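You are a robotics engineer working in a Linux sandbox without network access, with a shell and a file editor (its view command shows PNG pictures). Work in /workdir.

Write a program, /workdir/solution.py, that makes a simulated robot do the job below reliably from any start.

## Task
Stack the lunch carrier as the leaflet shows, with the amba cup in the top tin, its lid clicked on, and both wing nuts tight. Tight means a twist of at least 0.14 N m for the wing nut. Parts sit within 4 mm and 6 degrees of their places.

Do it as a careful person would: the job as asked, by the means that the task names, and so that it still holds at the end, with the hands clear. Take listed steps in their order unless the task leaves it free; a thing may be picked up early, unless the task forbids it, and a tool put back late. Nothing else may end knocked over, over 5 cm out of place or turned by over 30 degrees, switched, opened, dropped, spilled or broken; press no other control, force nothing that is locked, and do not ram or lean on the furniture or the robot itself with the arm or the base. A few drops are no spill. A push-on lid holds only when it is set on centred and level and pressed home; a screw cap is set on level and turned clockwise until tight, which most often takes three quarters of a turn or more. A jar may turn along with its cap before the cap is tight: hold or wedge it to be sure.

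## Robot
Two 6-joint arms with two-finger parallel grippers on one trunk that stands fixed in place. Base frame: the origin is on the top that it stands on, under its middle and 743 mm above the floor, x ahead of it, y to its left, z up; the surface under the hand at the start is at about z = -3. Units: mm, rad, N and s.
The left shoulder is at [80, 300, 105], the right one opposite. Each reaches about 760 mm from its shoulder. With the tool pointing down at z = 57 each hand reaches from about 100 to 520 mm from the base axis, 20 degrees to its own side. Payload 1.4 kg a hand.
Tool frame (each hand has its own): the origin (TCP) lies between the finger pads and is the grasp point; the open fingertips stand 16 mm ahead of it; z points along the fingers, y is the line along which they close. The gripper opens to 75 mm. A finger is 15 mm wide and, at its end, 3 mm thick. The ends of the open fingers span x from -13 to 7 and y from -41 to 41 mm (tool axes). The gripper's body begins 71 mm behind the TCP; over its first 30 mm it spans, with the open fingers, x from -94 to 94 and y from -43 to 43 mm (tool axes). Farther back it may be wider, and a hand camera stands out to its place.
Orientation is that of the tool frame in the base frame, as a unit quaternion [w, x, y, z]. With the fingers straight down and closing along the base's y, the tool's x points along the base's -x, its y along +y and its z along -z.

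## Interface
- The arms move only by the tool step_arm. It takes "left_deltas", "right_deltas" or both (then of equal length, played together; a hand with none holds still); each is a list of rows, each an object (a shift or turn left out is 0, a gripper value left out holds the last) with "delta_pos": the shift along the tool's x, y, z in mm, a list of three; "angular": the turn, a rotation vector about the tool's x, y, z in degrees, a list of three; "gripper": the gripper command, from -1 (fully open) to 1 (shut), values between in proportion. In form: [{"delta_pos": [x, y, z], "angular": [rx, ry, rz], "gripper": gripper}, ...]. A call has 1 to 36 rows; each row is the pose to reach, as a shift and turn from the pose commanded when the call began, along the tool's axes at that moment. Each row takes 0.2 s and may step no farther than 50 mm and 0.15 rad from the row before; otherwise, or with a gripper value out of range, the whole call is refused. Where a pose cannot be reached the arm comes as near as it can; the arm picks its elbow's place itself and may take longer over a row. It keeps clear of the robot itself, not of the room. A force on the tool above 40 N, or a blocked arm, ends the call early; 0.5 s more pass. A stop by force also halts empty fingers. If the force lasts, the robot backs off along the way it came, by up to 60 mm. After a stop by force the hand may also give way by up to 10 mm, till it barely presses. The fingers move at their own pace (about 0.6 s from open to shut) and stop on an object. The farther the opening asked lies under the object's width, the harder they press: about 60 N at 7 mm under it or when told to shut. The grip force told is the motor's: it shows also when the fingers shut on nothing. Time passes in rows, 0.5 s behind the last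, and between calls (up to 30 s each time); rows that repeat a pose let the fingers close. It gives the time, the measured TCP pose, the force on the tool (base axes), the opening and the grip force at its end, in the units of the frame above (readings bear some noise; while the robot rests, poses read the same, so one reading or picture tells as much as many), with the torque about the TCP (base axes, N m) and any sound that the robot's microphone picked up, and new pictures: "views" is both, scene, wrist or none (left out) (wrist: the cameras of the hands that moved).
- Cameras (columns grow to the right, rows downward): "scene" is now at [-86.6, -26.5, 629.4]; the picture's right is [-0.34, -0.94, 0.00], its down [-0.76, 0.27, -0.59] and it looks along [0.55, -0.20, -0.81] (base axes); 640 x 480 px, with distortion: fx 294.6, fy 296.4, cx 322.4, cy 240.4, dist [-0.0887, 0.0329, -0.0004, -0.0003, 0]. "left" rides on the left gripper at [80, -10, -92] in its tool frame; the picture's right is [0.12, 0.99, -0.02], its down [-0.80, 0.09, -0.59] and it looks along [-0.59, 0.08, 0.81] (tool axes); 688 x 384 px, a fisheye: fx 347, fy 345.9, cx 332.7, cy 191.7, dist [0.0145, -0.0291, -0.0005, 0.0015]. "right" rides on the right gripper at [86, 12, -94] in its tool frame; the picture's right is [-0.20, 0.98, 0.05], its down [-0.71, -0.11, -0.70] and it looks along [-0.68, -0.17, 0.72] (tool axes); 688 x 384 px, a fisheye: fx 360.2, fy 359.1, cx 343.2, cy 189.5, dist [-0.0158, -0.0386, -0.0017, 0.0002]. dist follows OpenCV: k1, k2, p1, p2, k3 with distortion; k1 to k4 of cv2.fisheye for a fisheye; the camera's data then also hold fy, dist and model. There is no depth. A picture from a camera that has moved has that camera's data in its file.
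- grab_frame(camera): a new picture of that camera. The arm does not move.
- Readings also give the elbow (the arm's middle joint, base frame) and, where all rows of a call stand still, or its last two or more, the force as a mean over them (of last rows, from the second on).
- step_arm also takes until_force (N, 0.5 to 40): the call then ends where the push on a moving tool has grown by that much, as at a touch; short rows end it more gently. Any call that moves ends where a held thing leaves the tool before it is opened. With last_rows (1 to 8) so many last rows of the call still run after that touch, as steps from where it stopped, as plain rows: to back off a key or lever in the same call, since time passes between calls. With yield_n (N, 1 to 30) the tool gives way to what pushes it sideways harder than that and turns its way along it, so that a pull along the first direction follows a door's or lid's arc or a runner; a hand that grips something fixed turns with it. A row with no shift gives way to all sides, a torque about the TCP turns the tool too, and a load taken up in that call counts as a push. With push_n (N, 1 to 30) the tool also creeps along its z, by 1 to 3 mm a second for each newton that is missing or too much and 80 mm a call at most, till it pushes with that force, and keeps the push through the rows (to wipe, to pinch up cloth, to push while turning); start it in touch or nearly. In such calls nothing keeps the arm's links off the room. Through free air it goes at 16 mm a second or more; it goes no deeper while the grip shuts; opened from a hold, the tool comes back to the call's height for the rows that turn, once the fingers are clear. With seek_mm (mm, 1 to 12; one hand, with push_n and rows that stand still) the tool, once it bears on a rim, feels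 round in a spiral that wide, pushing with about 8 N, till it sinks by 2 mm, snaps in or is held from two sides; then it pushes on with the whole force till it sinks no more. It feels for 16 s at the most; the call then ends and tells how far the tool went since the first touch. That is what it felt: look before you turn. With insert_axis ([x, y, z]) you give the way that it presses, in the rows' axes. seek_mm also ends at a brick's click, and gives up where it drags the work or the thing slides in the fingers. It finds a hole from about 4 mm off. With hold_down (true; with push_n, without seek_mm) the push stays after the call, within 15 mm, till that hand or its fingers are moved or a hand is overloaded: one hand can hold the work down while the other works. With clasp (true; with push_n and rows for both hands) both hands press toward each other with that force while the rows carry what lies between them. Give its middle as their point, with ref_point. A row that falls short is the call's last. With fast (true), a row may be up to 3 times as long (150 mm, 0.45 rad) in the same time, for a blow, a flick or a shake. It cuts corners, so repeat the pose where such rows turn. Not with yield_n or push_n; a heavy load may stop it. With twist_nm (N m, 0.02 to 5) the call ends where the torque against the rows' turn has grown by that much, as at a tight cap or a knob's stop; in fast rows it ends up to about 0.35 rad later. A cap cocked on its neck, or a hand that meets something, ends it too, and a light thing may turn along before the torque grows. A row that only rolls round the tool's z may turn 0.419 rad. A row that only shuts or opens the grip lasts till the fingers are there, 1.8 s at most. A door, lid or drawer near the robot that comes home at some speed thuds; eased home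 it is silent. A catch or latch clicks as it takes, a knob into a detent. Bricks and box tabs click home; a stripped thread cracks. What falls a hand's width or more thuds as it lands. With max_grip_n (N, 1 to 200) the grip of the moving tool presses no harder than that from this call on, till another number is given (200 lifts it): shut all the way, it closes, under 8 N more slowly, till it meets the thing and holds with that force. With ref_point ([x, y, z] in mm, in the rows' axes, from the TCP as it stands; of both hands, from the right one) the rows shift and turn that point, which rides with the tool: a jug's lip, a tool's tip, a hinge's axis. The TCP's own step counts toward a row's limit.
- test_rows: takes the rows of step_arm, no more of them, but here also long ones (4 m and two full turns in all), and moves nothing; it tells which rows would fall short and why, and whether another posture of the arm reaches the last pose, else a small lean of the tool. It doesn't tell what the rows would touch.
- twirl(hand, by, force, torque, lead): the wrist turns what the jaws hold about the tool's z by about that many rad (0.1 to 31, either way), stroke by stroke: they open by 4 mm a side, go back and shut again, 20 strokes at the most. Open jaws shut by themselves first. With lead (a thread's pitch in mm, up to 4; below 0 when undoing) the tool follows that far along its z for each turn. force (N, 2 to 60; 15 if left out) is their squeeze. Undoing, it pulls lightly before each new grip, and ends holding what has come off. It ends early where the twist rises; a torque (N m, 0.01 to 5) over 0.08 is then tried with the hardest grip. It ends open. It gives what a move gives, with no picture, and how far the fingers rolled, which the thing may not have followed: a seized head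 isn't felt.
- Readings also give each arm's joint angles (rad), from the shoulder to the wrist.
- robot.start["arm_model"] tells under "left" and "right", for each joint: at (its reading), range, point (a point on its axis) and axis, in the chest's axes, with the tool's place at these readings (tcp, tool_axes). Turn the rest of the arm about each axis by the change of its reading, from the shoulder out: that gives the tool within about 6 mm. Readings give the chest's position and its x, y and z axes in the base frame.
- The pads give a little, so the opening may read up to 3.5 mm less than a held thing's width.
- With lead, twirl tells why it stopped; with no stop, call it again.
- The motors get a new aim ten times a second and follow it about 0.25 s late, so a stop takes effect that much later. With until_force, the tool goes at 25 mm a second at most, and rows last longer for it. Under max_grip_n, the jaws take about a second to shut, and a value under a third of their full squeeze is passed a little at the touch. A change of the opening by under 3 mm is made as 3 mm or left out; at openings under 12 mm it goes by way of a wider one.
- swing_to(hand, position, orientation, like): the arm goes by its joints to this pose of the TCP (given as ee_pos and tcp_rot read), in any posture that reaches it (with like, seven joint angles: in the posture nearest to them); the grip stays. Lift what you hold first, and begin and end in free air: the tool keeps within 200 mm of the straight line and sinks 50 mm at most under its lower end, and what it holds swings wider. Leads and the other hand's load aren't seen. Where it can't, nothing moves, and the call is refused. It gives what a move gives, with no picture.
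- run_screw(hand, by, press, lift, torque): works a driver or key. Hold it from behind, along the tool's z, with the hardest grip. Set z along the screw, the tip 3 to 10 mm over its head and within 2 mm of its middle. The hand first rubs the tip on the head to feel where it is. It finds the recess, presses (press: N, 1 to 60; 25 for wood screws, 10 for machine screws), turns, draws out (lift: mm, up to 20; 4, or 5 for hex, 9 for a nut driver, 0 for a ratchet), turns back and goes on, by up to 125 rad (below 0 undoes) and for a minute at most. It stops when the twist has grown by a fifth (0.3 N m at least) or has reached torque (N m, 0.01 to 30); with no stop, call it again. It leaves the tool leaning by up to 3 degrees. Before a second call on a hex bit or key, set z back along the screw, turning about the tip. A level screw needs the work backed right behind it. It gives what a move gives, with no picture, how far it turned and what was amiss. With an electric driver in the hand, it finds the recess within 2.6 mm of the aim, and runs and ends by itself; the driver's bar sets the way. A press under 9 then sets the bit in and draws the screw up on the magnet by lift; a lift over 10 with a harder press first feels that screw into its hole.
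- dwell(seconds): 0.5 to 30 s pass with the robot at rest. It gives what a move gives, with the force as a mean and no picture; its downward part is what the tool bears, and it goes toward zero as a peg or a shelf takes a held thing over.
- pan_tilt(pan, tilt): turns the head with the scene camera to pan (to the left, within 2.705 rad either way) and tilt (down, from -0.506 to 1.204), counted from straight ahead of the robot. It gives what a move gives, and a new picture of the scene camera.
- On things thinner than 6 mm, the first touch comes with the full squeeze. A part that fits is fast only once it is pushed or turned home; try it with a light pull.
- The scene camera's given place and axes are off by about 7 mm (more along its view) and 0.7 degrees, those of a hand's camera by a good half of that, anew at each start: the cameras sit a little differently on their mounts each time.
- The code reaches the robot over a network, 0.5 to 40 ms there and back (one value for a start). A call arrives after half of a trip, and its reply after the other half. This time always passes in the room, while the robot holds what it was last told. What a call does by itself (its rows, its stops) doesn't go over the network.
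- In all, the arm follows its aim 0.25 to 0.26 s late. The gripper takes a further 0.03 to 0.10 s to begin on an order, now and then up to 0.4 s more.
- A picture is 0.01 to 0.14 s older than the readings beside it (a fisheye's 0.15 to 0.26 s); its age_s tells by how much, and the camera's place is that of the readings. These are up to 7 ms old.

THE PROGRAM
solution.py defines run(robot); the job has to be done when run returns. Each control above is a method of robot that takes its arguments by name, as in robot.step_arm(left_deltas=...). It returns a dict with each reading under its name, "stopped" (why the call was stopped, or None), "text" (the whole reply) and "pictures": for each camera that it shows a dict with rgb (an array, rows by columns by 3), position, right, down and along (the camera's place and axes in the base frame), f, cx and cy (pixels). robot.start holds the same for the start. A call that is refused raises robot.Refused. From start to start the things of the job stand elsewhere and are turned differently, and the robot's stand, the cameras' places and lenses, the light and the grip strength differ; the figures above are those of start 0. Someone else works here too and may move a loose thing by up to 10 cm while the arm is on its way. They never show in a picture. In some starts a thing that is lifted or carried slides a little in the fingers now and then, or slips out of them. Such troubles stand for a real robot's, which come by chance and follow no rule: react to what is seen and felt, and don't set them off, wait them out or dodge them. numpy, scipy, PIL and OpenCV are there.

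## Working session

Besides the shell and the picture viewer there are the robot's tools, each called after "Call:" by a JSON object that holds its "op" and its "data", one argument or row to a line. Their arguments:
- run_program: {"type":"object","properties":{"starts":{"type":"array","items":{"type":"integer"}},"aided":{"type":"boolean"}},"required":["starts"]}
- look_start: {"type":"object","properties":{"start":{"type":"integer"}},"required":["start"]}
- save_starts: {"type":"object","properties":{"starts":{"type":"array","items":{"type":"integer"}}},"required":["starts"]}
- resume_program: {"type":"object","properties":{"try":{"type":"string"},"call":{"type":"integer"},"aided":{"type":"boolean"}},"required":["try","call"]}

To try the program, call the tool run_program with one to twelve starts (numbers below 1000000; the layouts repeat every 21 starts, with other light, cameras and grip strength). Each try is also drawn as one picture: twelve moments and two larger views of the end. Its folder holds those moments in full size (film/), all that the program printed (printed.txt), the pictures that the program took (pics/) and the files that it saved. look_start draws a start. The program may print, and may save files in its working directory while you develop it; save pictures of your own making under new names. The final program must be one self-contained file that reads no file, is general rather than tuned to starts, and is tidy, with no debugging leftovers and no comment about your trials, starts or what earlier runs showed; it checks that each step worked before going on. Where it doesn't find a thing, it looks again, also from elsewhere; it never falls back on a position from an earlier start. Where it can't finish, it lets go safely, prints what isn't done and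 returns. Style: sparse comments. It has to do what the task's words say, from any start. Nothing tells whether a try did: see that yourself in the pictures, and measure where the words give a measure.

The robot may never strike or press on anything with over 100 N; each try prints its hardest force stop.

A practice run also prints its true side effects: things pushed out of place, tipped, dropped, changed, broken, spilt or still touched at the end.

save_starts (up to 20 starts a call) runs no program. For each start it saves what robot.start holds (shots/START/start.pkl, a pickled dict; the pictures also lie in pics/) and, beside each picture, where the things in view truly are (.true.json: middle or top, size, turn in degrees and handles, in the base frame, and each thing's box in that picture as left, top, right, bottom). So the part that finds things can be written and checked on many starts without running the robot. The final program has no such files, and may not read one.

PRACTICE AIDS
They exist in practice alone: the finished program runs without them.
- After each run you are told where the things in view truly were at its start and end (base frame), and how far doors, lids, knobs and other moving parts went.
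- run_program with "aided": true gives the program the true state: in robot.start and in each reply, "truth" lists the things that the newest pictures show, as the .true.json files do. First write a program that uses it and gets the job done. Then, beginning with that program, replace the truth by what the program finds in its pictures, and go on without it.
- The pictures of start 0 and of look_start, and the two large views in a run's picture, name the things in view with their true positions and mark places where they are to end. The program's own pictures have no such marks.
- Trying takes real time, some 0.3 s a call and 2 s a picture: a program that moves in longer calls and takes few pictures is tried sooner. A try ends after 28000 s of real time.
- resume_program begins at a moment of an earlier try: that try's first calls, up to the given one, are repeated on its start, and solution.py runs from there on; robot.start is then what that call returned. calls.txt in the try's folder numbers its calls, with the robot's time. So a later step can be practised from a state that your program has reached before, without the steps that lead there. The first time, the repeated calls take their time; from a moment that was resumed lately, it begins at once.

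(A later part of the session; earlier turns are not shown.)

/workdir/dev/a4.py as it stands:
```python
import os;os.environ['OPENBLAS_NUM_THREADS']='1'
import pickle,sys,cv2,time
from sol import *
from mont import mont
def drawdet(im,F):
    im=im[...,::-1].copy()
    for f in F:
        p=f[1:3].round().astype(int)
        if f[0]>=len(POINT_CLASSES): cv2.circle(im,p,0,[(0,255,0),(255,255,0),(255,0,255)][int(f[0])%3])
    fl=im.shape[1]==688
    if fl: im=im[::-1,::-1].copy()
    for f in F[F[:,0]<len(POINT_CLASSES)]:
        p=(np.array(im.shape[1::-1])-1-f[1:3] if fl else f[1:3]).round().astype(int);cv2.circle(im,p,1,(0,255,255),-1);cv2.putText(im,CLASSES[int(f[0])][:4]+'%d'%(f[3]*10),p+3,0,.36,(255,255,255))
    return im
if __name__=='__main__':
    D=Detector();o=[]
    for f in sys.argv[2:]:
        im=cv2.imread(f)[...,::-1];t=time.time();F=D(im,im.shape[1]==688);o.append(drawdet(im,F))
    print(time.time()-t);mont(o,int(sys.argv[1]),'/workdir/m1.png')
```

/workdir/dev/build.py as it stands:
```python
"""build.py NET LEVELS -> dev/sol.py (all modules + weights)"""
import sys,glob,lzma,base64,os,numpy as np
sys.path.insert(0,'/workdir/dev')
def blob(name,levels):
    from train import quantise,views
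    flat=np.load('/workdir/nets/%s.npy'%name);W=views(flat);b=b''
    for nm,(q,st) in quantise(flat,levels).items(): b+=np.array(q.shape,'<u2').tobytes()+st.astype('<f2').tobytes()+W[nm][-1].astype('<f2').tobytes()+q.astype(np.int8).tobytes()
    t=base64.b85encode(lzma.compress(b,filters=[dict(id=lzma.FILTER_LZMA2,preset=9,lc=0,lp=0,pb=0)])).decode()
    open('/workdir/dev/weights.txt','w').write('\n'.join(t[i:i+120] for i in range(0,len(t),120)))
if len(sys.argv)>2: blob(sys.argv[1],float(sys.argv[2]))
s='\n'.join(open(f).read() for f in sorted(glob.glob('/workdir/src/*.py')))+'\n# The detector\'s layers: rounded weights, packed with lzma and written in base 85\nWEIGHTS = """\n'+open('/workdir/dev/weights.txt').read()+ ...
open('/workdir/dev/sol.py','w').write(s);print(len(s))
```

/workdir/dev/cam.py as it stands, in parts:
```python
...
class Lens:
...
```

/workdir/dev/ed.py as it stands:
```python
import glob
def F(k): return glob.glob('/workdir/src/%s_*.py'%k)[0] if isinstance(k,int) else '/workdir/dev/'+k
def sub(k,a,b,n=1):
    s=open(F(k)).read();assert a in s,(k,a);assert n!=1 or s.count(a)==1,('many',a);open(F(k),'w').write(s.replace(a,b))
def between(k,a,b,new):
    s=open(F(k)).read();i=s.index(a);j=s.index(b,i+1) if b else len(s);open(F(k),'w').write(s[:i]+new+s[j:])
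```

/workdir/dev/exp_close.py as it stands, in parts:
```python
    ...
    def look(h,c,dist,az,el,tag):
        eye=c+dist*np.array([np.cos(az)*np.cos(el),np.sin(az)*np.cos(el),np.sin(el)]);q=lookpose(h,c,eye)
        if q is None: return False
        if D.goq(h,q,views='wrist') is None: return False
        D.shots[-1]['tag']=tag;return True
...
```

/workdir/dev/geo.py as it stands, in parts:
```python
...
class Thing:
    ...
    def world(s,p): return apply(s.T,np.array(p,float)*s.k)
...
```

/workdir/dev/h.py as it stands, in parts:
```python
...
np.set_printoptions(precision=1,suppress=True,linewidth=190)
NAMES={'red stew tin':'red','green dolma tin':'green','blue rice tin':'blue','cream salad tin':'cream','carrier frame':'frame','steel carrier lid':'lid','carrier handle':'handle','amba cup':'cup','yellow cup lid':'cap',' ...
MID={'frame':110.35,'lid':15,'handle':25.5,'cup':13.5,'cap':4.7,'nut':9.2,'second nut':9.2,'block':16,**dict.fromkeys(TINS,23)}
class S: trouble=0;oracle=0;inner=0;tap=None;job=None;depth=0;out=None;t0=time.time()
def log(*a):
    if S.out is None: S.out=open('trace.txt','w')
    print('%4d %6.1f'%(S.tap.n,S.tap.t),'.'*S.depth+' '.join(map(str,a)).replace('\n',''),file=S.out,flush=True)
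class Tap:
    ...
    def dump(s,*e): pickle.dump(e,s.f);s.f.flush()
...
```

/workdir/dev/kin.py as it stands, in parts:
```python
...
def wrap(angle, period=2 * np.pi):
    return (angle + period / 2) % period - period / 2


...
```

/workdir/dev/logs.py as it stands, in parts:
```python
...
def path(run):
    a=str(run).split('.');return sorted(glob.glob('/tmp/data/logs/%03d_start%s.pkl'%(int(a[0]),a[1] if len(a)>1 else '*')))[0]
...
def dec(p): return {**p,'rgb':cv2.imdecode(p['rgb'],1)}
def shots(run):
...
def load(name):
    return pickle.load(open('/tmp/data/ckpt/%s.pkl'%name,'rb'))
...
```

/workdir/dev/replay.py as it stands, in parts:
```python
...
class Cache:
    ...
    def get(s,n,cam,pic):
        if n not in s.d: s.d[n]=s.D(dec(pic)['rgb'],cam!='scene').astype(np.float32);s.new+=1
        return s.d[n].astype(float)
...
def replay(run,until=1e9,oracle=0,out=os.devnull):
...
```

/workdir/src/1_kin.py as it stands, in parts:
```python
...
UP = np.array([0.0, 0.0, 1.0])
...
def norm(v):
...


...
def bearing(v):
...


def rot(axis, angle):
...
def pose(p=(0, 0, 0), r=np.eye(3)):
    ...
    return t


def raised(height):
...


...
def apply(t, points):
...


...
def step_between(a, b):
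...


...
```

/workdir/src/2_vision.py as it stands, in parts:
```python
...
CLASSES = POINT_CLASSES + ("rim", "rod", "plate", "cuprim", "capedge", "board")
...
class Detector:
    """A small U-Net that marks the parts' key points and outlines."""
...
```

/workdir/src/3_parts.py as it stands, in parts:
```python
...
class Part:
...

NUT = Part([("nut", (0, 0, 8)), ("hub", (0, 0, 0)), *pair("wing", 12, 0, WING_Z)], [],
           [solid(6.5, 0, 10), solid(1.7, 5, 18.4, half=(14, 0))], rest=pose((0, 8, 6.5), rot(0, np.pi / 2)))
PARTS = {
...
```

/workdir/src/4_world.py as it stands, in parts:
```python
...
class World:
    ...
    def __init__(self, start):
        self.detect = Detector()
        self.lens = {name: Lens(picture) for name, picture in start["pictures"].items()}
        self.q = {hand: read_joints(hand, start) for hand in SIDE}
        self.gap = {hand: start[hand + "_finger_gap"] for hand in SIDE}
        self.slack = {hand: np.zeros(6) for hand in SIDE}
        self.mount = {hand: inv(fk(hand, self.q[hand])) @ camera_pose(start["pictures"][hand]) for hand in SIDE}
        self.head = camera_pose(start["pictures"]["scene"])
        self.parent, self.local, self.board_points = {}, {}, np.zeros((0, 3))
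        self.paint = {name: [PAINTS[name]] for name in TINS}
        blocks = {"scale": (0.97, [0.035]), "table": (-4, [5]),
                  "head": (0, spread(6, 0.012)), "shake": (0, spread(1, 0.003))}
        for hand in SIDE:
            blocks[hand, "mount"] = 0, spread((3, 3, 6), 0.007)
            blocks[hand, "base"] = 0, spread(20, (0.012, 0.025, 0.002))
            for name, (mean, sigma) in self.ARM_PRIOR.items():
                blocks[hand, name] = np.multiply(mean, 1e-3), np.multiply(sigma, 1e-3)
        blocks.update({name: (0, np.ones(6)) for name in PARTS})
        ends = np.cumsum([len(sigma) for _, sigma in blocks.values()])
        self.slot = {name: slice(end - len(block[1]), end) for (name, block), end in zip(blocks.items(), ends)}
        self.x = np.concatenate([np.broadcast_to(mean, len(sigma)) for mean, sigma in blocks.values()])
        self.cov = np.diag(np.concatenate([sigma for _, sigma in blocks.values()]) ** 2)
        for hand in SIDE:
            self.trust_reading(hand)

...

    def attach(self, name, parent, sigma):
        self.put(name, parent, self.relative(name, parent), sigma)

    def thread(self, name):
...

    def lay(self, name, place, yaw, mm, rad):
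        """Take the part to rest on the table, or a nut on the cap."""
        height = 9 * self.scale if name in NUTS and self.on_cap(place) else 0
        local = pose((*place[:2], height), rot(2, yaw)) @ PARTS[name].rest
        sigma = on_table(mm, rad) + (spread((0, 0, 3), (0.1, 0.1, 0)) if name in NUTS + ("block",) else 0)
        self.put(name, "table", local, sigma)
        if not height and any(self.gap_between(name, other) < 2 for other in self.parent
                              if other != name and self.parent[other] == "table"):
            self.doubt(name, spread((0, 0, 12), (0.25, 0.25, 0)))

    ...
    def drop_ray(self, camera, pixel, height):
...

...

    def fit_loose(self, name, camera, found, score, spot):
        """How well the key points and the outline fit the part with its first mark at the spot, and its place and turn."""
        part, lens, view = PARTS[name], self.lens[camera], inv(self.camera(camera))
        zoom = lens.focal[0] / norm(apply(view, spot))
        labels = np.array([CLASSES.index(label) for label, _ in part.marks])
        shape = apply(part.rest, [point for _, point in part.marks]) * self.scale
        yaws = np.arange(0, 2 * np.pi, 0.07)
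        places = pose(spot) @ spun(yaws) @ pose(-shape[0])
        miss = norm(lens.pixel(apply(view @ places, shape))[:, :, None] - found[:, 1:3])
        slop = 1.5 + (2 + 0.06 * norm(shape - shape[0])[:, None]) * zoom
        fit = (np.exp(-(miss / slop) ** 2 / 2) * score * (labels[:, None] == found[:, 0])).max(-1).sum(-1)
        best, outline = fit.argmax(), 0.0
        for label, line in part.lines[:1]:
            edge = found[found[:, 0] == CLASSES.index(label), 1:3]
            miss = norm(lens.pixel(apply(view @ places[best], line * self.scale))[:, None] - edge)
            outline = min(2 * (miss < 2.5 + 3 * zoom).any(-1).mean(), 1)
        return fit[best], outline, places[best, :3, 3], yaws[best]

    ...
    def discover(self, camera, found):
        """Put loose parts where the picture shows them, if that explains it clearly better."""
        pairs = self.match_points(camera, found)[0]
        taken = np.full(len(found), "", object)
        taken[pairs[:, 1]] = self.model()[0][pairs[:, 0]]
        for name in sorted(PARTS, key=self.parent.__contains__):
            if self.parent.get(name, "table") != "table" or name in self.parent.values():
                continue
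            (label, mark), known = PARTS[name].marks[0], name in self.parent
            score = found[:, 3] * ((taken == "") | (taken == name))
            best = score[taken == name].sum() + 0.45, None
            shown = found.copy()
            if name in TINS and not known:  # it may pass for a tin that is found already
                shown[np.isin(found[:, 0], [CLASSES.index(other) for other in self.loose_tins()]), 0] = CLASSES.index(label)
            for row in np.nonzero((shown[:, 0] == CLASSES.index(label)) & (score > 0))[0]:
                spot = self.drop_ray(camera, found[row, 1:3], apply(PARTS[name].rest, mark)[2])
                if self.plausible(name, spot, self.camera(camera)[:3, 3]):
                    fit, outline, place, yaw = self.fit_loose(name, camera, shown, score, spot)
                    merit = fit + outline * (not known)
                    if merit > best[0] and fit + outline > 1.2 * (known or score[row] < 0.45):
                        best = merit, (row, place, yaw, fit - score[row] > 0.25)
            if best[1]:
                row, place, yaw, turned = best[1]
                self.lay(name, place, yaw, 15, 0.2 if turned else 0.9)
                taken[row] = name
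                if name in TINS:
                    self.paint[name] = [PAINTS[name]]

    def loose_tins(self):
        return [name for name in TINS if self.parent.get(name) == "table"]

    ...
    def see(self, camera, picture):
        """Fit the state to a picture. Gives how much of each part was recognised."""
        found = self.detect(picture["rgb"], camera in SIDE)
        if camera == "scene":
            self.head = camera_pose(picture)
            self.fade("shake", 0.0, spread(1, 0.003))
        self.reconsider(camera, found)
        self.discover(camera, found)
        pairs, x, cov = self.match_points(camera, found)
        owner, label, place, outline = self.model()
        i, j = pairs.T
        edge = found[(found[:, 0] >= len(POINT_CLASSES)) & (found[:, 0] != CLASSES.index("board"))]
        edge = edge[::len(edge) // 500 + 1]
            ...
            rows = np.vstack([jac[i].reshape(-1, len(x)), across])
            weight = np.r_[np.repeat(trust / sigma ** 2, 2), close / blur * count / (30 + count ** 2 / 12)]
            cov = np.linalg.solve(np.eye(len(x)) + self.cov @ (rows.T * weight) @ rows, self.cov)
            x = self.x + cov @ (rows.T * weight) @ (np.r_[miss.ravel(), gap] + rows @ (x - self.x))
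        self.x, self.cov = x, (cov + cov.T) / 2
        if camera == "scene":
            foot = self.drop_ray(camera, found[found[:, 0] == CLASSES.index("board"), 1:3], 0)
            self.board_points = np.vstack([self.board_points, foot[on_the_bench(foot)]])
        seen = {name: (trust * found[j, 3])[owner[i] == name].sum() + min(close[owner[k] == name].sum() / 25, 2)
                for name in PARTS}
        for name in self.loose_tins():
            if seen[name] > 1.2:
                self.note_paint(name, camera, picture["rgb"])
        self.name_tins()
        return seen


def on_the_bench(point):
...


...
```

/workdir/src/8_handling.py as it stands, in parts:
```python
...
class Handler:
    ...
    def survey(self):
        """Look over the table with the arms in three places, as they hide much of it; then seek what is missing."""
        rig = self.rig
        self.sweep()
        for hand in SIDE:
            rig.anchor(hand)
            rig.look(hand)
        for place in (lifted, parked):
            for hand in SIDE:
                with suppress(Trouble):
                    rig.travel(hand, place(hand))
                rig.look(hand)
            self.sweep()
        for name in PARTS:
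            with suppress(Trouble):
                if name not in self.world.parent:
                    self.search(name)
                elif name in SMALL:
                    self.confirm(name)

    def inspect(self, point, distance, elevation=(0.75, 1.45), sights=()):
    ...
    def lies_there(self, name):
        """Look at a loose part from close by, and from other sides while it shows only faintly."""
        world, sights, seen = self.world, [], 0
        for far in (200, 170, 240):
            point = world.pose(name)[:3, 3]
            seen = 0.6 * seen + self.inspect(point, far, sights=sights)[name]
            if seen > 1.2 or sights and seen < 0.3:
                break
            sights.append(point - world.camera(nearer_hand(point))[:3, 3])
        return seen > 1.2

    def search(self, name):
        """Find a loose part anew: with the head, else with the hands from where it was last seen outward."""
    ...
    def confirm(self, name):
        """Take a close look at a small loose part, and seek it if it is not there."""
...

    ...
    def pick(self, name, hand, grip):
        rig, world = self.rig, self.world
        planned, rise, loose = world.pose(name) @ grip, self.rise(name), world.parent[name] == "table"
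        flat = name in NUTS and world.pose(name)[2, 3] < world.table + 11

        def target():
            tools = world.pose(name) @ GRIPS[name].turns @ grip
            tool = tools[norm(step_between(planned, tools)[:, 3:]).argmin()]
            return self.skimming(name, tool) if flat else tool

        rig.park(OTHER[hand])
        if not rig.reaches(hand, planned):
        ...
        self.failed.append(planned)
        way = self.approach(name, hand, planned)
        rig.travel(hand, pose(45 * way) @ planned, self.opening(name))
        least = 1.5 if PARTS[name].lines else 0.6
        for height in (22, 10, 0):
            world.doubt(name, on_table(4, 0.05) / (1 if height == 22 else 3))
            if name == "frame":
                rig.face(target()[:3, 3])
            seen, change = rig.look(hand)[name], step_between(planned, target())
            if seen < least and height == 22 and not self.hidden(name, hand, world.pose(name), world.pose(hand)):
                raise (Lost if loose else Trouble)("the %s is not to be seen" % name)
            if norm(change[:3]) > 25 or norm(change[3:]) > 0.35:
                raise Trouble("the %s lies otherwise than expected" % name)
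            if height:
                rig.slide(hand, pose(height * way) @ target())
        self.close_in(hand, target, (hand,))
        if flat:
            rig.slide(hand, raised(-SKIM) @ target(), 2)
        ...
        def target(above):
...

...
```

View /workdir/m1.png

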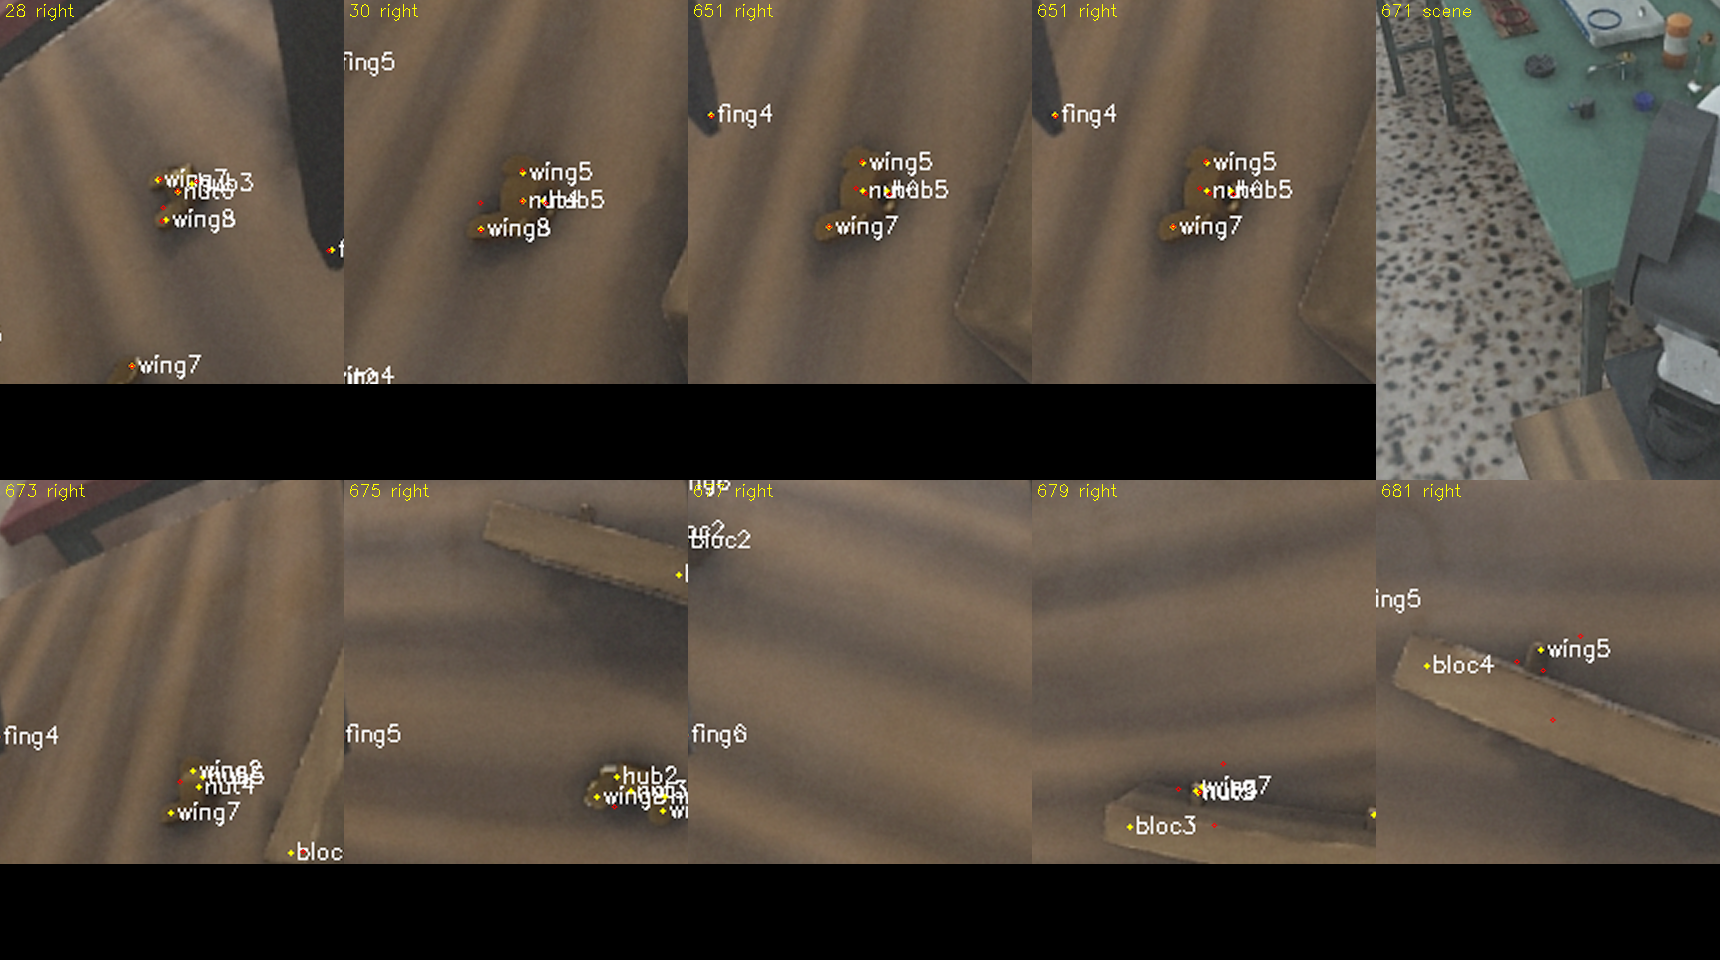

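```bash
cd /workdir/dev; grep -n '"block"' ../src/3_parts.py; python3 - <<'EOF'
from logs import *
np.set_printoptions(precision=1,suppress=True,floatmode='fixed')
Z=shots('042.312');last=None
for s in Z:
    if s['n']>730: break
    P=s['poses'].get('block');N=s['poses'].get('second nut')
    if P is not None and (last is None or norm((P-last)[:3,3])>4) or 671<s['n']<700:
        last=P;print(s['n'],s['cam'],P[:3,3],np.degrees(bearing(P[:3,0])).round(),None if N is None else N[:3,3],s['camera'][:3,3])
EOF
python3 view.py 042.312 2 md 651 673
```

```text
70:    "block": Part(pair("block", 44, 0, 16), [], [solid(4, 0, 22, half=(52, 18)), solid(4, 0, 45, half=(52, 9))]),
1 scene [ 490.2 -656.4   -4.3] 135.0 [ 503.4 -659.2    2.1] [-124.5  -68.9  629.8]
2 scene [ 482.0 -650.0   -6.2] 138.0 [ 499.9 -663.4    1.2] [-85.1 -32.2 628.9]
8 right [ 478.1 -648.5   -4.7] 138.0 [ 495.4 -661.8    2.7] [   6.4 -620.2  203.5]
12 right [ 476.6 -640.2   -4.0] 145.0 [ 494.9 -661.0    4.4] [ 195.8 -283.0  270.0]
20 right [ 472.5 -639.6   -4.6] 143.0 [ 494.7 -664.7    4.1] [ 171.5 -384.4  260.6]
26 right [ 471.5 -636.3   -1.7] 144.0 [ 494.1 -663.9    4.2] [ 233.8 -487.4  136.6]
30 right [ 476.7 -641.1   -5.1] 143.0 [ 492.2 -664.5    3.5] [ 420.3 -539.6  138.2]
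585 right [ 474.3 -641.2   -1.7] 139.0 [ 495.2 -664.9    4.0] [ 244.6 -255.9   67.2]
673 right [ 473.0 -641.7   -1.2] 139.0 None [ 369.6 -503.5  193.5]
675 right [ 472.3 -640.8   -0.7] 138.0 None [ 453.1 -625.7  256.6]
677 right [ 471.9 -640.3   -0.4] 138.0 None [ 458.7 -481.2  270.9]
679 right [ 471.5 -639.8   -0.0] 138.0 [ 407.8 -692.8    5.5] [ 360.9 -630.4  265.5]
681 right [ 470.8 -638.8    0.6] 138.0 [ 407.6 -693.8    5.5] [ 420.3 -627.9  196.8]
683 right [ 470.7 -638.7    0.7] 138.0 [ 409.3 -693.3    7.1] [ 285.5 -715.8  125.5]
685 right [ 470.6 -638.8    0.6] 138.0 [ 409.0 -693.2    7.5] [ 359.2 -523.6  174.6]
687 right [ 470.6 -638.8    0.6] 138.0 None [ 225.8 -457.2  260.2]
689 right [ 470.6 -638.8    0.6] 138.0 None [ 341.0 -359.2  218.4]
691 right [ 470.6 -638.8    0.6] 138.0 None [ 136.8 -569.2  247.5]
693 right [ 470.7 -638.9    0.4] 138.0 None [  20.1 -429.8  248.7]
695 right [ 470.7 -638.9    0.4] 138.0 None [ 137.0 -373.0  200.2]
697 right [ 470.7 -638.9    0.4] 138.0 None [ 353.0 -226.3  194.6]
699 right [ 470.7 -638.9    0.4] 138.0 None [ 244.6 -221.0  239.4]
```

View /workdir/m1.png

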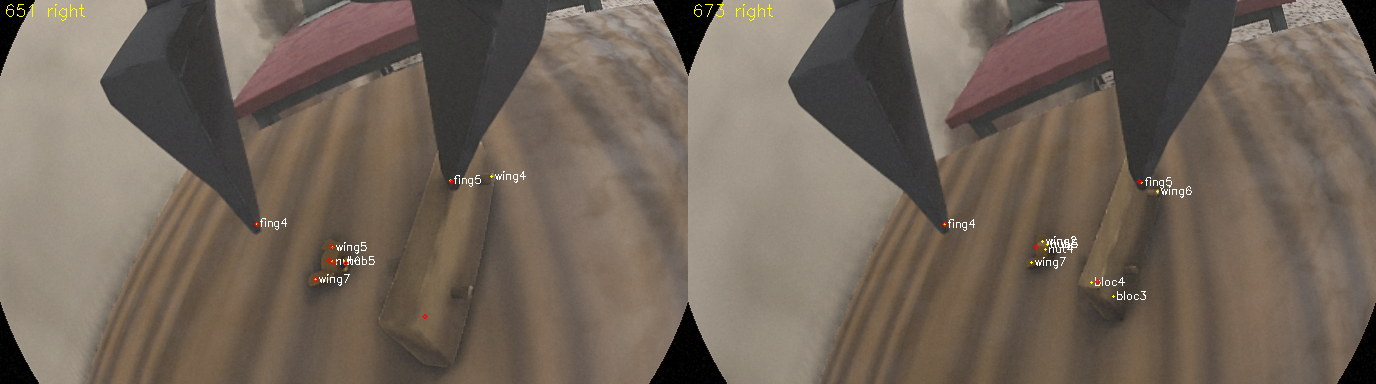

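```bash
cd /workdir/dev; cat > blk.py <<'EOF'
from logs import *
np.set_printoptions(precision=0,suppress=True,floatmode='fixed')
D=Detector();out={}
for f in sorted(glob.glob('/tmp/data/logs/0*')):
    tag=os.path.basename(f)[:-4]
    if int(tag[:3])<38: continue
    Z=shots(tag.replace('_start','.'))
    t=[t for s in Z[:40] for t in s['truth'] or [] if t['name']=='peg block']
    if not t: continue
    t=t[0];e=[]
    for n in (30,400,600):
        s=min(Z,key=lambda s:abs(s['n']-n));P=s['poses'].get('block')
        e.append('-' if P is None else '%d/%d'%(norm(P[:2,3]-t['centre'][:2]),abs(np.degrees(wrap(bearing(P[:3,0])-np.radians(t.get('yaw',t.get('turn'))),np.pi)))))
    rows=[]
    for s in Z:
        if s['n']>31: break
        pic=dec(s['pic']);fd=D(pic['rgb'],s['cam']!='scene');fd=fd[fd[:,0]==CLASSES.index('block')]
        if len(fd):
            ray=Lens(pic).ray(fd[:,1:3])@s['camera'][:3,:3].T;p=s['camera'][:3,3]+ray*(s['table']+16-s['camera'][2,3])/np.minimum(ray[:,2:],-1e-3)
            rows+=[(s['n'],s['cam']=='scene',*q[:2],sc,-r[2]/norm(r)) for q,sc,r in zip(p,fd[:,3],ray)]
    out[tag]=(t,np.array(rows));print(tag[:3],tag[9:],'L%d'%(int(tag[9:])%21),t['tilt'],*e,end=' | ')
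pickle.dump(out,open('/tmp/data/blk.pkl','wb'))
EOF
timeout 575 python3 blk.py
```

```text
038 212 L2 0 2/0 3/2 3/1 | 038 213 L3 90 36/50 25/31 24/31 | 038 214 L4 90 7/3 4/0 4/1 | 038 215 L5 90 15/1 5/1 2/2 | 038 216 L6 90 3/2 5/2 6/1 | 038 217 L7 90 9/2 2/4 2/4 | 038 218 L8 90 7/0 2/2 2/2 | 038 220 L10 0 8/2 7/3 7/3 | 038 224 L14 0 11/0 4/1 4/1 | 038 227 L17 0 13/0 11/2 10/1 | 038 228 L18 90 10/0 4/4 2/3 | 038 230 L20 90 46/80 62/63 60/63 | 039 232 L1 0 3/1 3/0 3/0 | 039 234 L3 90 8/4 1/1 3/0 | 039 235 L4 90 11/7 4/3 4/2 | 039 239 L8 90 9/0 3/1 3/1 | 039 240 L9 0 7/4 6/1 5/1 | 039 241 L10 0 2/4 1/6 2/6 | 039 242 L11 0 2/1 4/0 3/0 | 039 243 L12 0 2/6 3/0 3/0 | 039 244 L13 0 48/75 3/3 4/3 | 039 247 L16 0 5/3 7/1 5/1 | 039 248 L17 0 12/2 9/1 11/0 | 039 250 L19 0 4/3 4/3 3/2 | 040 252 L0 90 53/76 17/1 11/4 | 040 254 L2 0 3/6 2/0 1/0 | 040 255 L3 90 2/3 3/3 3/3 | 040 257 L5 90 12/5 3/1 4/2 | 040 258 L6 90 6/2 6/1 4/2 | 040 259 L7 90 7/2 8/2 8/1 | 040 262 L10 0 3/2 3/7 3/7 | 040 266 L14 0 7/0 3/1 4/1 | 040 267 L15 90 7/0 2/3 3/3 | 040 269 L17 0 9/1 8/0 8/0 | 040 270 L18 90 8/4 4/5 5/3 | 040 272 L20 90 2/0 5/2 7/1 | 041 273 L0 90 45/77 48/86 47/84 | 041 275 L2 0 6/1 3/0 3/0 | 041 276 L3 90 3/5 5/4 5/3 | 041 278 L5 90 15/6 6/2 6/1 | 041 279 L6 90 6/3 8/0 7/0 | 041 280 L7 90 8/0 1/0 0/0 | 041 281 L8 90 57/57 5/4 6/4 | 041 282 L9 0 4/0 2/2 2/1 | 041 283 L10 0 4/0 1/4 1/5 | 041 288 L15 90 10/4 4/4 2/4 | 041 290 L17 0 4/0 0/2 3/3 | 041 291 L18 90 2/2 0/3 4/4 | 042 296 L2 0 6/10 2/1 2/1 | 042 297 L3 90 11/1 10/0 10/0 | 042 298 L4 90 7/2 3/0 4/0 | 042 300 L6 90 5/1 8/2 9/1 | 042 302 L8 90 7/3 2/3 2/3 | 042 304 L10 0 5/0 4/2 3/1 | 042 308 L14 0 7/1 4/1 4/1 | 042 309 L15 90 6/2 0/2 3/3 | 042 311 L17 0 11/2 10/2 10/2 | 042 312 L18 90 53/69 51/65 50/64 | 042 313 L19 0 0/0 3/0 4/0 | 042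 314 L20 90 11/1 5/0 3/0 | 
```

```bash
cd /workdir/dev; cat > blk2.py <<'EOF'
from logs import *
np.set_printoptions(precision=2,suppress=True,linewidth=150)
O=pickle.load(open('/tmp/data/blk.pkl','rb'))
def best(r,sig,tol):
    p,w=r[:,2:4],r[:,4]**2
    d=norm(p[:,None]-p);k=np.exp(-(d/sig)**2/2)*w;sup=k.sum(-1);p=k@p/sup[:,None];d=norm(p[:,None]-p)
    m=np.sqrt(sup[:,None]*sup)*np.exp(-((d-88)/tol)**2/2)
    i,j=np.unravel_index(m.argmax(),m.shape)
    c=(p[:,None]+p)/2;other=np.where(norm(c-c[i,j])>22,m,0).max()
    return p[i],p[j],m.max(),other
for sig,tol in((10,15),):
  for tag,(t,r) in O.items():
    r=r[(r[:,5]>.3)&on_the_bench(r[:,2:4])]
    a,b,m,o=best(r,sig,tol)
    print(tag[9:],'%d/%d %.1f/%.1f'%(norm((a+b)/2-t['centre'][:2]),abs(np.degrees(wrap(bearing(a-b)-np.radians(t.get('yaw',t.get('turn'))),np.pi))),m,o),end=' | ')
EOF
python3 blk2.py; tail -2 ../train_f.log
```

```text
212 5/3 2.0/0.0 | 213 11/10 0.5/0.0 | 214 5/0 3.5/0.0 | 215 10/0 3.1/0.0 | 216 8/2 2.7/0.2 | 217 5/1 3.2/0.1 | 218 6/0 3.0/0.0 | 220 10/0 2.4/0.0 | 224 7/1 2.1/0.0 | 227 8/2 1.0/0.0 | 228 14/1 1.2/0.4 | 230 13/0 0.6/0.0 | 232 9/1 2.0/0.0 | 234 16/1 0.3/0.0 | 235 5/0 2.2/0.0 | 239 9/1 4.0/0.0 | 240 8/3 1.1/0.0 | 241 0/1 2.6/0.0 | 242 1/3 1.9/0.0 | 243 11/1 1.8/0.0 | 244 8/3 1.5/0.0 | 247 0/1 3.6/0.0 | 248 3/1 1.0/0.0 | 250 6/0 3.6/0.0 | 252 13/6 0.4/0.0 | 254 3/1 2.9/0.0 | 255 5/2 0.9/0.1 | 257 15/0 2.6/0.0 | 258 4/2 3.2/0.0 | 259 13/0 2.8/0.2 | 262 2/0 2.2/0.0 | 266 1/1 2.2/0.0 | 267 15/0 2.5/0.4 | 269 4/1 1.3/0.0 | 270 17/0 1.1/0.0 | 272 8/0 1.2/0.0 | 273 6/0 1.3/0.2 | 275 8/1 3.1/0.0 | 276 89/31 0.4/0.4 | 278 13/1 3.1/0.0 | 279 7/2 2.3/0.0 | 280 8/1 3.0/0.2 | 281 14/0 2.3/0.0 | 282 18/10 0.7/0.0 | 283 2/1 2.4/0.0 | 288 18/0 2.5/0.0 | 290 1/0 1.0/0.6 | 291 2/1 0.6/0.2 | 296 3/1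 2.9/0.0 | 297 17/3 0.7/0.2 | 298 6/1 3.6/0.0 | 300 7/3 3.2/0.2 | 302 2/0 2.4/0.0 | 304 3/0 2.4/0.0 | 308 5/1 1.2/0.0 | 309 16/1 2.7/0.5 | 311 6/2 0.9/0.0 | 312 17/10 0.9/0.6 | 313 2/0 4.3/0.0 | 314 13/0 1.2/0.0 | 0.90 step 23320 heat 0.500 curve 0.252 pt 1.96 cv 0.80
0.94 step 24040 heat 0.501 curve 0.252 pt 1.96 cv 0.80
```

```bash
cd /workdir/dev; grep -n -A12 "def ray" ../src/2_vision.py; python3 - <<'EOF'
from ed import *
sub(3,'''NUT = Part(''','''NUT_RESTS = raised(np.array([6.5, 6.7, 8])) @ pose(r=rot(0, np.radians([90, 118, 0]))) @ raised(-8)
NUT = Part(''')
sub(3,"rest=pose((0, 8, 6.5), rot(0, np.pi / 2)))","rest=NUT_RESTS[0])")
sub(4,'''    def lay(self, name, place, yaw, mm, rad):''','''    def lay(self, name, place, yaw, mm, rad, rest=None):''')
sub(4,"rot(2, yaw)) @ PARTS[name].rest\n","rot(2, yaw)) @ (PARTS[name].rest if rest is None else rest)\n")
sub(4,'''        self.parent, self.local, self.board_points = {}, {}, np.zeros((0, 3))
''','''        self.parent, self.local, self.rest_votes, self.last_view = {}, {}, {}, None
        self.board_points, self.block_ends = np.zeros((0, 3)), np.zeros((0, 3))
''')
sub(4,"def fit_loose(self, name, camera, found, score, spot):","def fit_loose(self, name, camera, found, score, spot, rest):")
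sub(4,"shape = apply(part.rest, [","shape = apply(rest, [")
sub(4,"self.fit_loose(name, camera, shown, score, spot)","self.fit_loose(name, camera, shown, score, spot, PARTS[name].rest)")
sub(4,'''    def attach(self, name, parent, sigma):
''','''    def attach(self, name, parent, sigma):
        self.rest_votes.pop(name, None)
''')
sub(4,'''    def loose_tins(self):''','''    def judge_rest(self, name):
        """Weigh up, with the last picture, whether a loose nut lies flat, is tipped on its wings or stands."""
        if name not in NUTS or self.parent[name] != "table":
            return
        camera, found = self.last_view
        eye, centre = self.camera(camera), apply(self.pose(name), 8 * UP)
        rays = self.lens[camera].ray(found[found[:, 0] == CLASSES.index("nut"), 1:3])
        spots = apply(eye, rays / norm(rays)[:, None] * norm(centre - eye[:3, 3]))
        if not (norm(spots - centre) < 12).any():
            return
        spot = spots[norm(spots - centre).argmin()]
        fits, _, _, yaws = zip(*(self.fit_loose(name, camera, found, found[:, 3], spot, rest) for rest in NUT_RESTS))
        votes = self.rest_votes.get(name, 0) + np.subtract(fits, (0, 0.07, 0.1))
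        self.rest_votes[name], best = np.maximum(votes - votes.max(), -0.45), votes.argmax()
        if abs(NUT_RESTS[best, 2, 2] - self.pose(name)[2, 2]) > 0.3:
            self.lay(name, centre, yaws[best], 4, 0.2, NUT_RESTS[best])

    def place_block(self):
        """The block's ends are easily mistaken: put it where most sightings of them agree."""
        ends, weight = self.block_ends[:, :2], self.block_ends[:, 2] ** 2
        near = np.exp(-(norm(ends[:, None] - ends) / 14) ** 2) * weight
        support = near.sum(-1)
        ends = near @ ends / support[:, None]
        merit = np.outer(support, support) * np.exp(-((norm(ends[:, None] - ends) - 88) / 15) ** 2)
        if merit.max(initial=0) > 0.04:
            a, b = ends[list(np.unravel_index(merit.argmax(), merit.shape))]
            if "block" not in self.parent or norm(self.pose("block")[:2, 3] - (a + b) / 2) > 20:
                self.lay("block", (a + b) / 2, bearing(a - b), 12, 0.15)

    def note_scenery(self, camera, found):
        foot, ends = (found[found[:, 0] == CLASSES.index(label)] for label in ("board", "block"))
        if camera == "scene":
            spots = self.drop_ray(camera, foot[:, 1:3], 0)
            self.board_points = np.vstack([self.board_points, spots[on_the_bench(spots)]])
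        spots = self.drop_ray(camera, ends[:, 1:3], 16)
        sights = self.camera(camera)[:3, 3] - spots
        steep = on_the_bench(spots) & (sights[:, 2] > 0.3 * norm(sights))
        self.block_ends = np.vstack([self.block_ends, np.c_[spots[:, :2], ends[:, 3]][steep]])

    def loose_tins(self):''')
between(4,'''        if camera == "scene":
            foot = self.drop_ray(camera, found[found''','''        seen = {name: (trust''','''        self.last_view = camera, found
        self.note_scenery(camera, found)
''')
sub(8,'''        for name in PARTS:
            with suppress(Trouble):
                if name not in self.world.parent:
                    self.search(name)
                elif name in SMALL:
                    self.confirm(name)
''','''        for name in ("block", "frame", *SEATS):
            self.world.place_block()
            with suppress(Trouble):
                if name not in self.world.parent:
                    self.search(name)
                elif name in SMALL:
                    self.confirm(name)
                elif name == "block":
                    self.lies_there(name)
''')
sub(8,'''            if seen > 1.2 or sights and seen < 0.3:''','''            world.judge_rest(name)
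            if seen > 1.2 or sights and seen < 0.3:''')
sub(8,'''            seen, change = rig.look(hand)[name], step_between(planned, target())
''','''            seen = rig.look(hand)[name]
            world.judge_rest(name)
            change = step_between(planned, target())
''')
sub(8,"flat = name in NUTS and world.pose(name)[2, 3] < world.table + 11","flat = name in NUTS and apply(world.pose(name), WING_Z * UP)[2] < world.table + 11.5")
EOF
python3 build.py; grep -n "^def raised" -A3 ../src/1_kin.py; grep -n "^def bearing" -A2 ../src/1_kin.py; sed -n 60,135p h.py | cut -c1-220
```

```text
32:    def ray(self, pixel):
33-        flat = (pixel - self.centre) / self.focal
34-        for _ in range(12):
35-            r = norm(flat)[..., None] + 1e-9
36-            angle = r if self.fisheye else np.arctan(r)
37-            ray = np.concatenate([flat * np.sin(angle) / r, np.cos(angle)], -1)
38-            flat = flat + (pixel - self.pixel(ray)) / self.focal
39-        return ray
40-
41-    def shows(self, p, border=0):
42-        pixel = self.pixel(p)
43-        return (p[..., 2] > 0.53 * norm(p)) & ((pixel > border) & (pixel < self.size - border)).all(-1)
44-
419576
53:def raised(height):
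54-    return pose(np.multiply.outer(height, UP))
55-
56-
23:def bearing(v):
24-    return np.arctan2(v[..., 1], v[..., 0])
25-
        finally: S.depth-=1
        if r is not None and not isinstance(r,dict): log(' ->',short(r))
        return r
    setattr(cls,name,g)
DESIGN={'frame':(156,120,220.7),'red':(157,112,46),'handle':(157,96,51),'lid':(112,112,30),'block':(110,44,22)}
def oracle(w,truth):
    rows=[];nuts=[t for t in truth if t['name']=='wing nut'];pairs=[(NAMES[t['name']],t) for t in truth if NAMES.get(t['name']) in PARTS and t['name']!='wing nut']
    d=lambda n,t:norm(apply(w.pose(n),9*UP)-t['centre']) if n in w.parent else 60
    if len(nuts)==2: pairs+=min([list(zip(NUTS,o)) for o in(nuts,nuts[::-1])],key=lambda z:sum(d(*a) for a in z))
    elif nuts: pairs+=[min([(n,nuts[0]) for n in NUTS],key=lambda a:d(*a))]
    for n,t in pairs:
        y=np.radians(t['yaw'])
        if n not in w.parent or w.parent[n]=='table' and(norm(apply(w.pose(n),MID[n]*w.scale*UP)-t['centre'])>20 or n not in('cup','cap','lid') and abs(wrap(bearing(w.pose(n)[:3,0])-y,2*np.pi if n in NUTS else np.pi))>.3
            w.lay(n,t['centre'],y,5,.1)
            if t['foot_top_z'][0]>w.table+5 or n=='block': w.doubt(n,spread((0,0,10),0))
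    def f(x):
        o=[]
        for n,t in pairs:
            T=w.pose(n,x);k=x[:,w.slot['scale']];o+=[T[:,:3,3]+T[:,:3,2]*MID[n]*k-t['centre']]
            if n not in('cup','cap','lid'): o+=[wrap(np.degrees(bearing(T[:,:3,0]))-t['yaw'],180)[:,None]]
            if n in DESIGN: o+=[(k*DESIGN[n]-t['size']).mean(-1,keepdims=True)]
            if t['tilt']==0: o+=[np.degrees(T[:,:2,2])]
        return np.hstack(o)
    if not pairs: return
    for it in range(2):
        e=f(np.vstack([w.x,w.x+1e-5*np.eye(len(w.x))]));J=((e[1:]-e[0])/1e-5).T;x0=w.x.copy()
        for j,e0 in zip(J,e[0]):
            r=e0+j@(w.x-x0);Pj=w.cov@j;v=j@Pj
            if v>.12 or abs(r)>.65: w.x=w.x-Pj*r/(v+.1);w.cov=w.cov-np.outer(Pj,Pj)/(v+.1)
        bad=[n for n,t in pairs if np.abs(err(w,n)).max()>1.1]
        if not bad or it: break
        for n in bad: w.doubt(n,spread(1.5,.02))
_see=World.see
def see(self,camera,picture,*a,**k):
    S.inner+=1
    if S.oracle: oracle(self,S.tap.truth)
    r=_see(self,camera,picture,*a,**k);S.inner-=1
    S.tap.dump('see',camera,dict(camera=self.camera(camera),poses={n:self.pose(n) for n in [*self.parent,*SIDE]},parent=dict(self.parent),scale=self.scale,table=self.table,seen=r))
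    focus=[n for n in self.parent if n in getattr(S,'focus',()) or self.parent[n] in SIDE]
    log('see',camera,' '.join('%s:%.1f'%(n[:5],v) for n,v in r.items() if v>.2),'|',errs(self,focus) if focus else '')
    if S.oracle: r={n:max(v,1.6*(err(self,n) is not None)) for n,v in r.items()}
    return r
World.see=see
def op(name):
    f=getattr(World,name)
    def g(self,*a):
        if S.tap and not S.inner: S.tap.dump('op',name,() if name=='read' else a)
        if S.tap and S.inner==1 and not S.oracle and name in('doubt','lay') and sys._getframe(1).f_code.co_name in('reconsider','discover'): log('JUMP',a[0],a[1][:2] if name=='lay' else '')
        S.inner+=1
        try: return f(self,*a)
        finally: S.inner-=1
    setattr(World,name,g)
for n in 'read attach thread settle doubt doubt_height forget lay put'.split(): op(n)
_sup=World.supposing
@contextmanager
def supposing(self):
    S.inner+=1
    with _sup(self): yield
    S.inner-=1
World.supposing=supposing
QUIET={'skimming','site_gap','hidden','look_at_load','hover','rise','misgivings','at_hand','crowding','approach','seat','holds','check_hold','lift_for','take_scores','strokes','heard','site_worth','park','park_both','upr
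for cls in (Job,Rig):
    for c in cls.__mro__[:-1]:
        for n,f in list(vars(c).items()):
            if isinstance(f,types.FunctionType) and n not in QUIET and not n.startswith('_'): traced(c,n)
def checkpoint(job):
    os.makedirs('/tmp/data/ckpt',exist_ok=True);r,d=job.rig.robot,job.world.detect;job.rig.robot=job.world.detect=None
    pickle.dump(job,open('/tmp/data/ckpt/%s_%d.pkl'%(S.tap.run.replace('_start','.'),S.tap.n),'wb'));job.rig.robot,job.world.detect=r,d;log('CHECKPOINT')
def fresh(job,tap):
    class R: start=pickle.load(open('/workdir/shots/0/start.pkl','rb'))
    new=Job(R)
    for a,b in((job,new),(job.rig,new.rig),(job.space,new.space),(job.world,new.world)):
        for k,v in vars(b).items(): vars(a).setdefault(k,v)
    job.space.widen()
def begin(robot,resume=None):
    tap=Tap(robot)
```

```bash
cd /workdir/dev; python3 - <<'EOF'
from ed import *
sub(4,"spots = apply(eye, rays / norm(rays)[:, None] * norm(centre - eye[:3, 3]))","spots = apply(eye, rays * norm(centre - eye[:3, 3]))")
sub('h.py',"        if S.tap and S.inner==1 and","        if S.tap and name=='lay' and sys._getframe(1).f_code.co_name in('judge_rest','place_block'): log('RELAY',a[0],a[1][:2],a[5][2,2] if len(a)>5 else '')\n        if S.tap and S.inner==1 and")
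EOF
python3 build.py; cat > t_rest.py <<'EOF'
from replay import *
np.set_printoptions(precision=2,suppress=True,linewidth=160)
run,until=sys.argv[1],int(sys.argv[2]);o=[]
for n,job,e,seen in replay(run,until):
    w=job.world
    if n in(24,30):
        w.place_block();t=[t for t in S.tap.truth if t['name']=='peg block'];o.append('B%s%s'%(w.pose('block')[:2,3].round(),t and t[0]['centre'][:2]))
    if e[1]=='scene': continue
    for name in NUTS:
        if w.parent.get(name)=='table':
            p=apply(inv(w.camera(e[1])),w.pose(name)[:3,3])
            if norm(p)<230 and p[2]>.9*norm(p):
                w.judge_rest(name);P=w.pose(name);t=min((t for t in S.tap.truth if t['name']=='wing nut'),key=lambda t:norm(t['centre']-P[:3,3]),default=None)
                o.append('%d:%d/%s(%.1f)'%(n,np.degrees(np.arccos(min(P[2,2],1))),t and t['tilt'],seen[name]))
print(run,*o)
EOF
(timeout 280 python3 t_rest.py 042.297 707 & timeout 280 python3 t_rest.py 042.311 702; wait; timeout 280 python3 t_rest.py 042.312 31 & timeout 280 python3 t_rest.py 040.258 880; wait) 2>&1 | cut -c1-2500
```

```text
419554
042.297 B[ 518. -582.][504.0, -576.0] 26:87/90(0.0) 28:95/90(2.6) B[ 515. -579.][504.0, -576.0] 30:88/90(2.9) 387:92/118(2.5) 403:95/118(2.5) 650:92/90(2.6) 653:92/90(2.8) 655:91/90(2.3) 657:91/90(2.1) 659:91/90(2.4) 664:94/0(2.5) 667:93/0(2.1) 669:91/0(2.0) 671:85/0(1.9) 673:0/0(1.5) 695:0/0(1.5) 698:5/0(2.4) 700:4/0(1.9) 702:4/0(1.9) 704:4/0(1.7) 706:4/0(1.9)
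042.311 B[ 467. -471.][472.0, -475.0] 28:88/90(2.5) 28:83/90(1.6) B[ 462. -469.][472.0, -475.0] 30:86/90(2.8) 595:89/90(2.5) 598:90/90(3.4) 600:90/90(3.6) 602:90/90(3.2) 604:90/90(3.1) 606:90/90(3.0) 657:82/90(2.4) 660:82/90(3.1) 662:82/90(2.9) 664:83/90(2.9) 666:83/90(2.6) 668:83/90(2.7) 670:83/90(2.8) 672:83/90(2.6) 689:90/0(2.2) 692:0/0(1.8) 694:2/0(2.3) 696:3/0(2.5) 698:3/0(2.4) 700:4/0(2.0)
042.312 B[ 437. -665.][425.0, -653.0] 28:90/90(2.1) B[ 432. -656.][425.0, -653.0] 30:95/90(2.3)
040.258 B[475. -76.][] 28:95/90(2.4) B[468. -75.][474.0, -73.0] 30:78/90(2.6) 34:78/90(2.3) 37:78/90(2.6) 39:78/90(2.8) 41:80/90(2.1) 43:82/90(2.5) 45:83/90(2.5) 59:86/90(2.9) 449:84/90(2.6) 452:84/90(1.4) 454:96/90(1.2) 456:96/90(0.4) 458:97/90(0.7) 460:97/90(0.6) 462:97/90(0.0) 464:90/90(2.3) 464:97/90(0.0) 604:98/90(2.4) 604:83/90(2.4) 607:97/90(2.5) 609:96/90(3.1) 611:95/90(3.0) 613:93/90(2.6) 615:92/90(2.7) 621:83/90(2.7) 623:83/90(2.5) 625:83/90(2.6) 629:91/90(3.4) 629:83/90(2.6) 632:91/90(3.3) 632:83/90(2.7) 634:92/90(3.3) 634:83/90(2.8) 636:92/90(3.3) 636:84/90(2.5) 638:93/90(3.0) 638:84/90(2.7) 640:93/90(3.1) 640:84/90(2.2) 642:93/90(3.1) 642:83/90(2.5) 644:93/90(3.3) 644:84/90(2.3) 647:84/90(2.3) 649:84/90(2.5) 663:0/0(1.7) 666:5/0(2.4) 668:7/0(1.9) 670:7/0(1.8) 672:7/0(1.9) 674:8/0(1.6) 676:8/0(2.1) 678:8/0(2.2) 685:84/90(2.4) 687:84/90(2.4) 689:84/90(2.3) 693:118/118(1.6) 693:84/90(2.5) 696:115/118(3.0) 698:113/118(2.8) 698:84/90(0.7) 700:112/118(2.5) 700:84/90(1.4) 702:111/118(2.7) 702:84/90(1.0) 704:110/118(2.6) 704:84/90(1.3) 706:110/118(2.8) 706:84/90(1.1) 708:110/118(2.6) 708:84/90(1.1) 719:110/90(2.1) 722:90/90(2.0) 724:90/90(2.5) 724:84/90(1.2) 726:90/90(2.3) 726:85/90(1.2) 728:90/90(2.5) 728:85/90(1.3) 730:90/90(2.6) 730:85/90(1.2) 732:91/90(2.5) 732:85/90(1.1) 734:91/90(2.5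) 734:85/90(1.0) 750:91/90(2.4) 753:88/90(2.7) 755:86/90(2.7) 757:84/90(2.4) 759:83/90(2.3) 761:83/90(2.2) 763:83/90(2.4) 770:85/90(2.2) 772:86/90(2.3) 774:86/90(2.3) 778:101/118(1.9) 778:86/90(2.6) 781:103/118(3.0) 781:86/90(2.5) 783:104/118(3.1) 783:86/90(2.8) 785:105/118(3.1) 785:86/90(2.5) 787:105/118(3.2) 787:86/90(2.6) 789:106/118(2.7) 789:86/90(2.8) 791:107/118(3.0) 791:86/90(2.6) 793:108/118(3.2) 793:86/90(2.7) 796:86/90(2.3) 798:86/90(2.8) 860:0/0(0.9) 862:2/0(2.5) 866:5/0(2.1) 868:7/0(2.2) 870:5/0(2.4) 872:6/0(2.3) 874:6/0(2.3) 876:7/0(2.2) 878:7/0(1.9)
```

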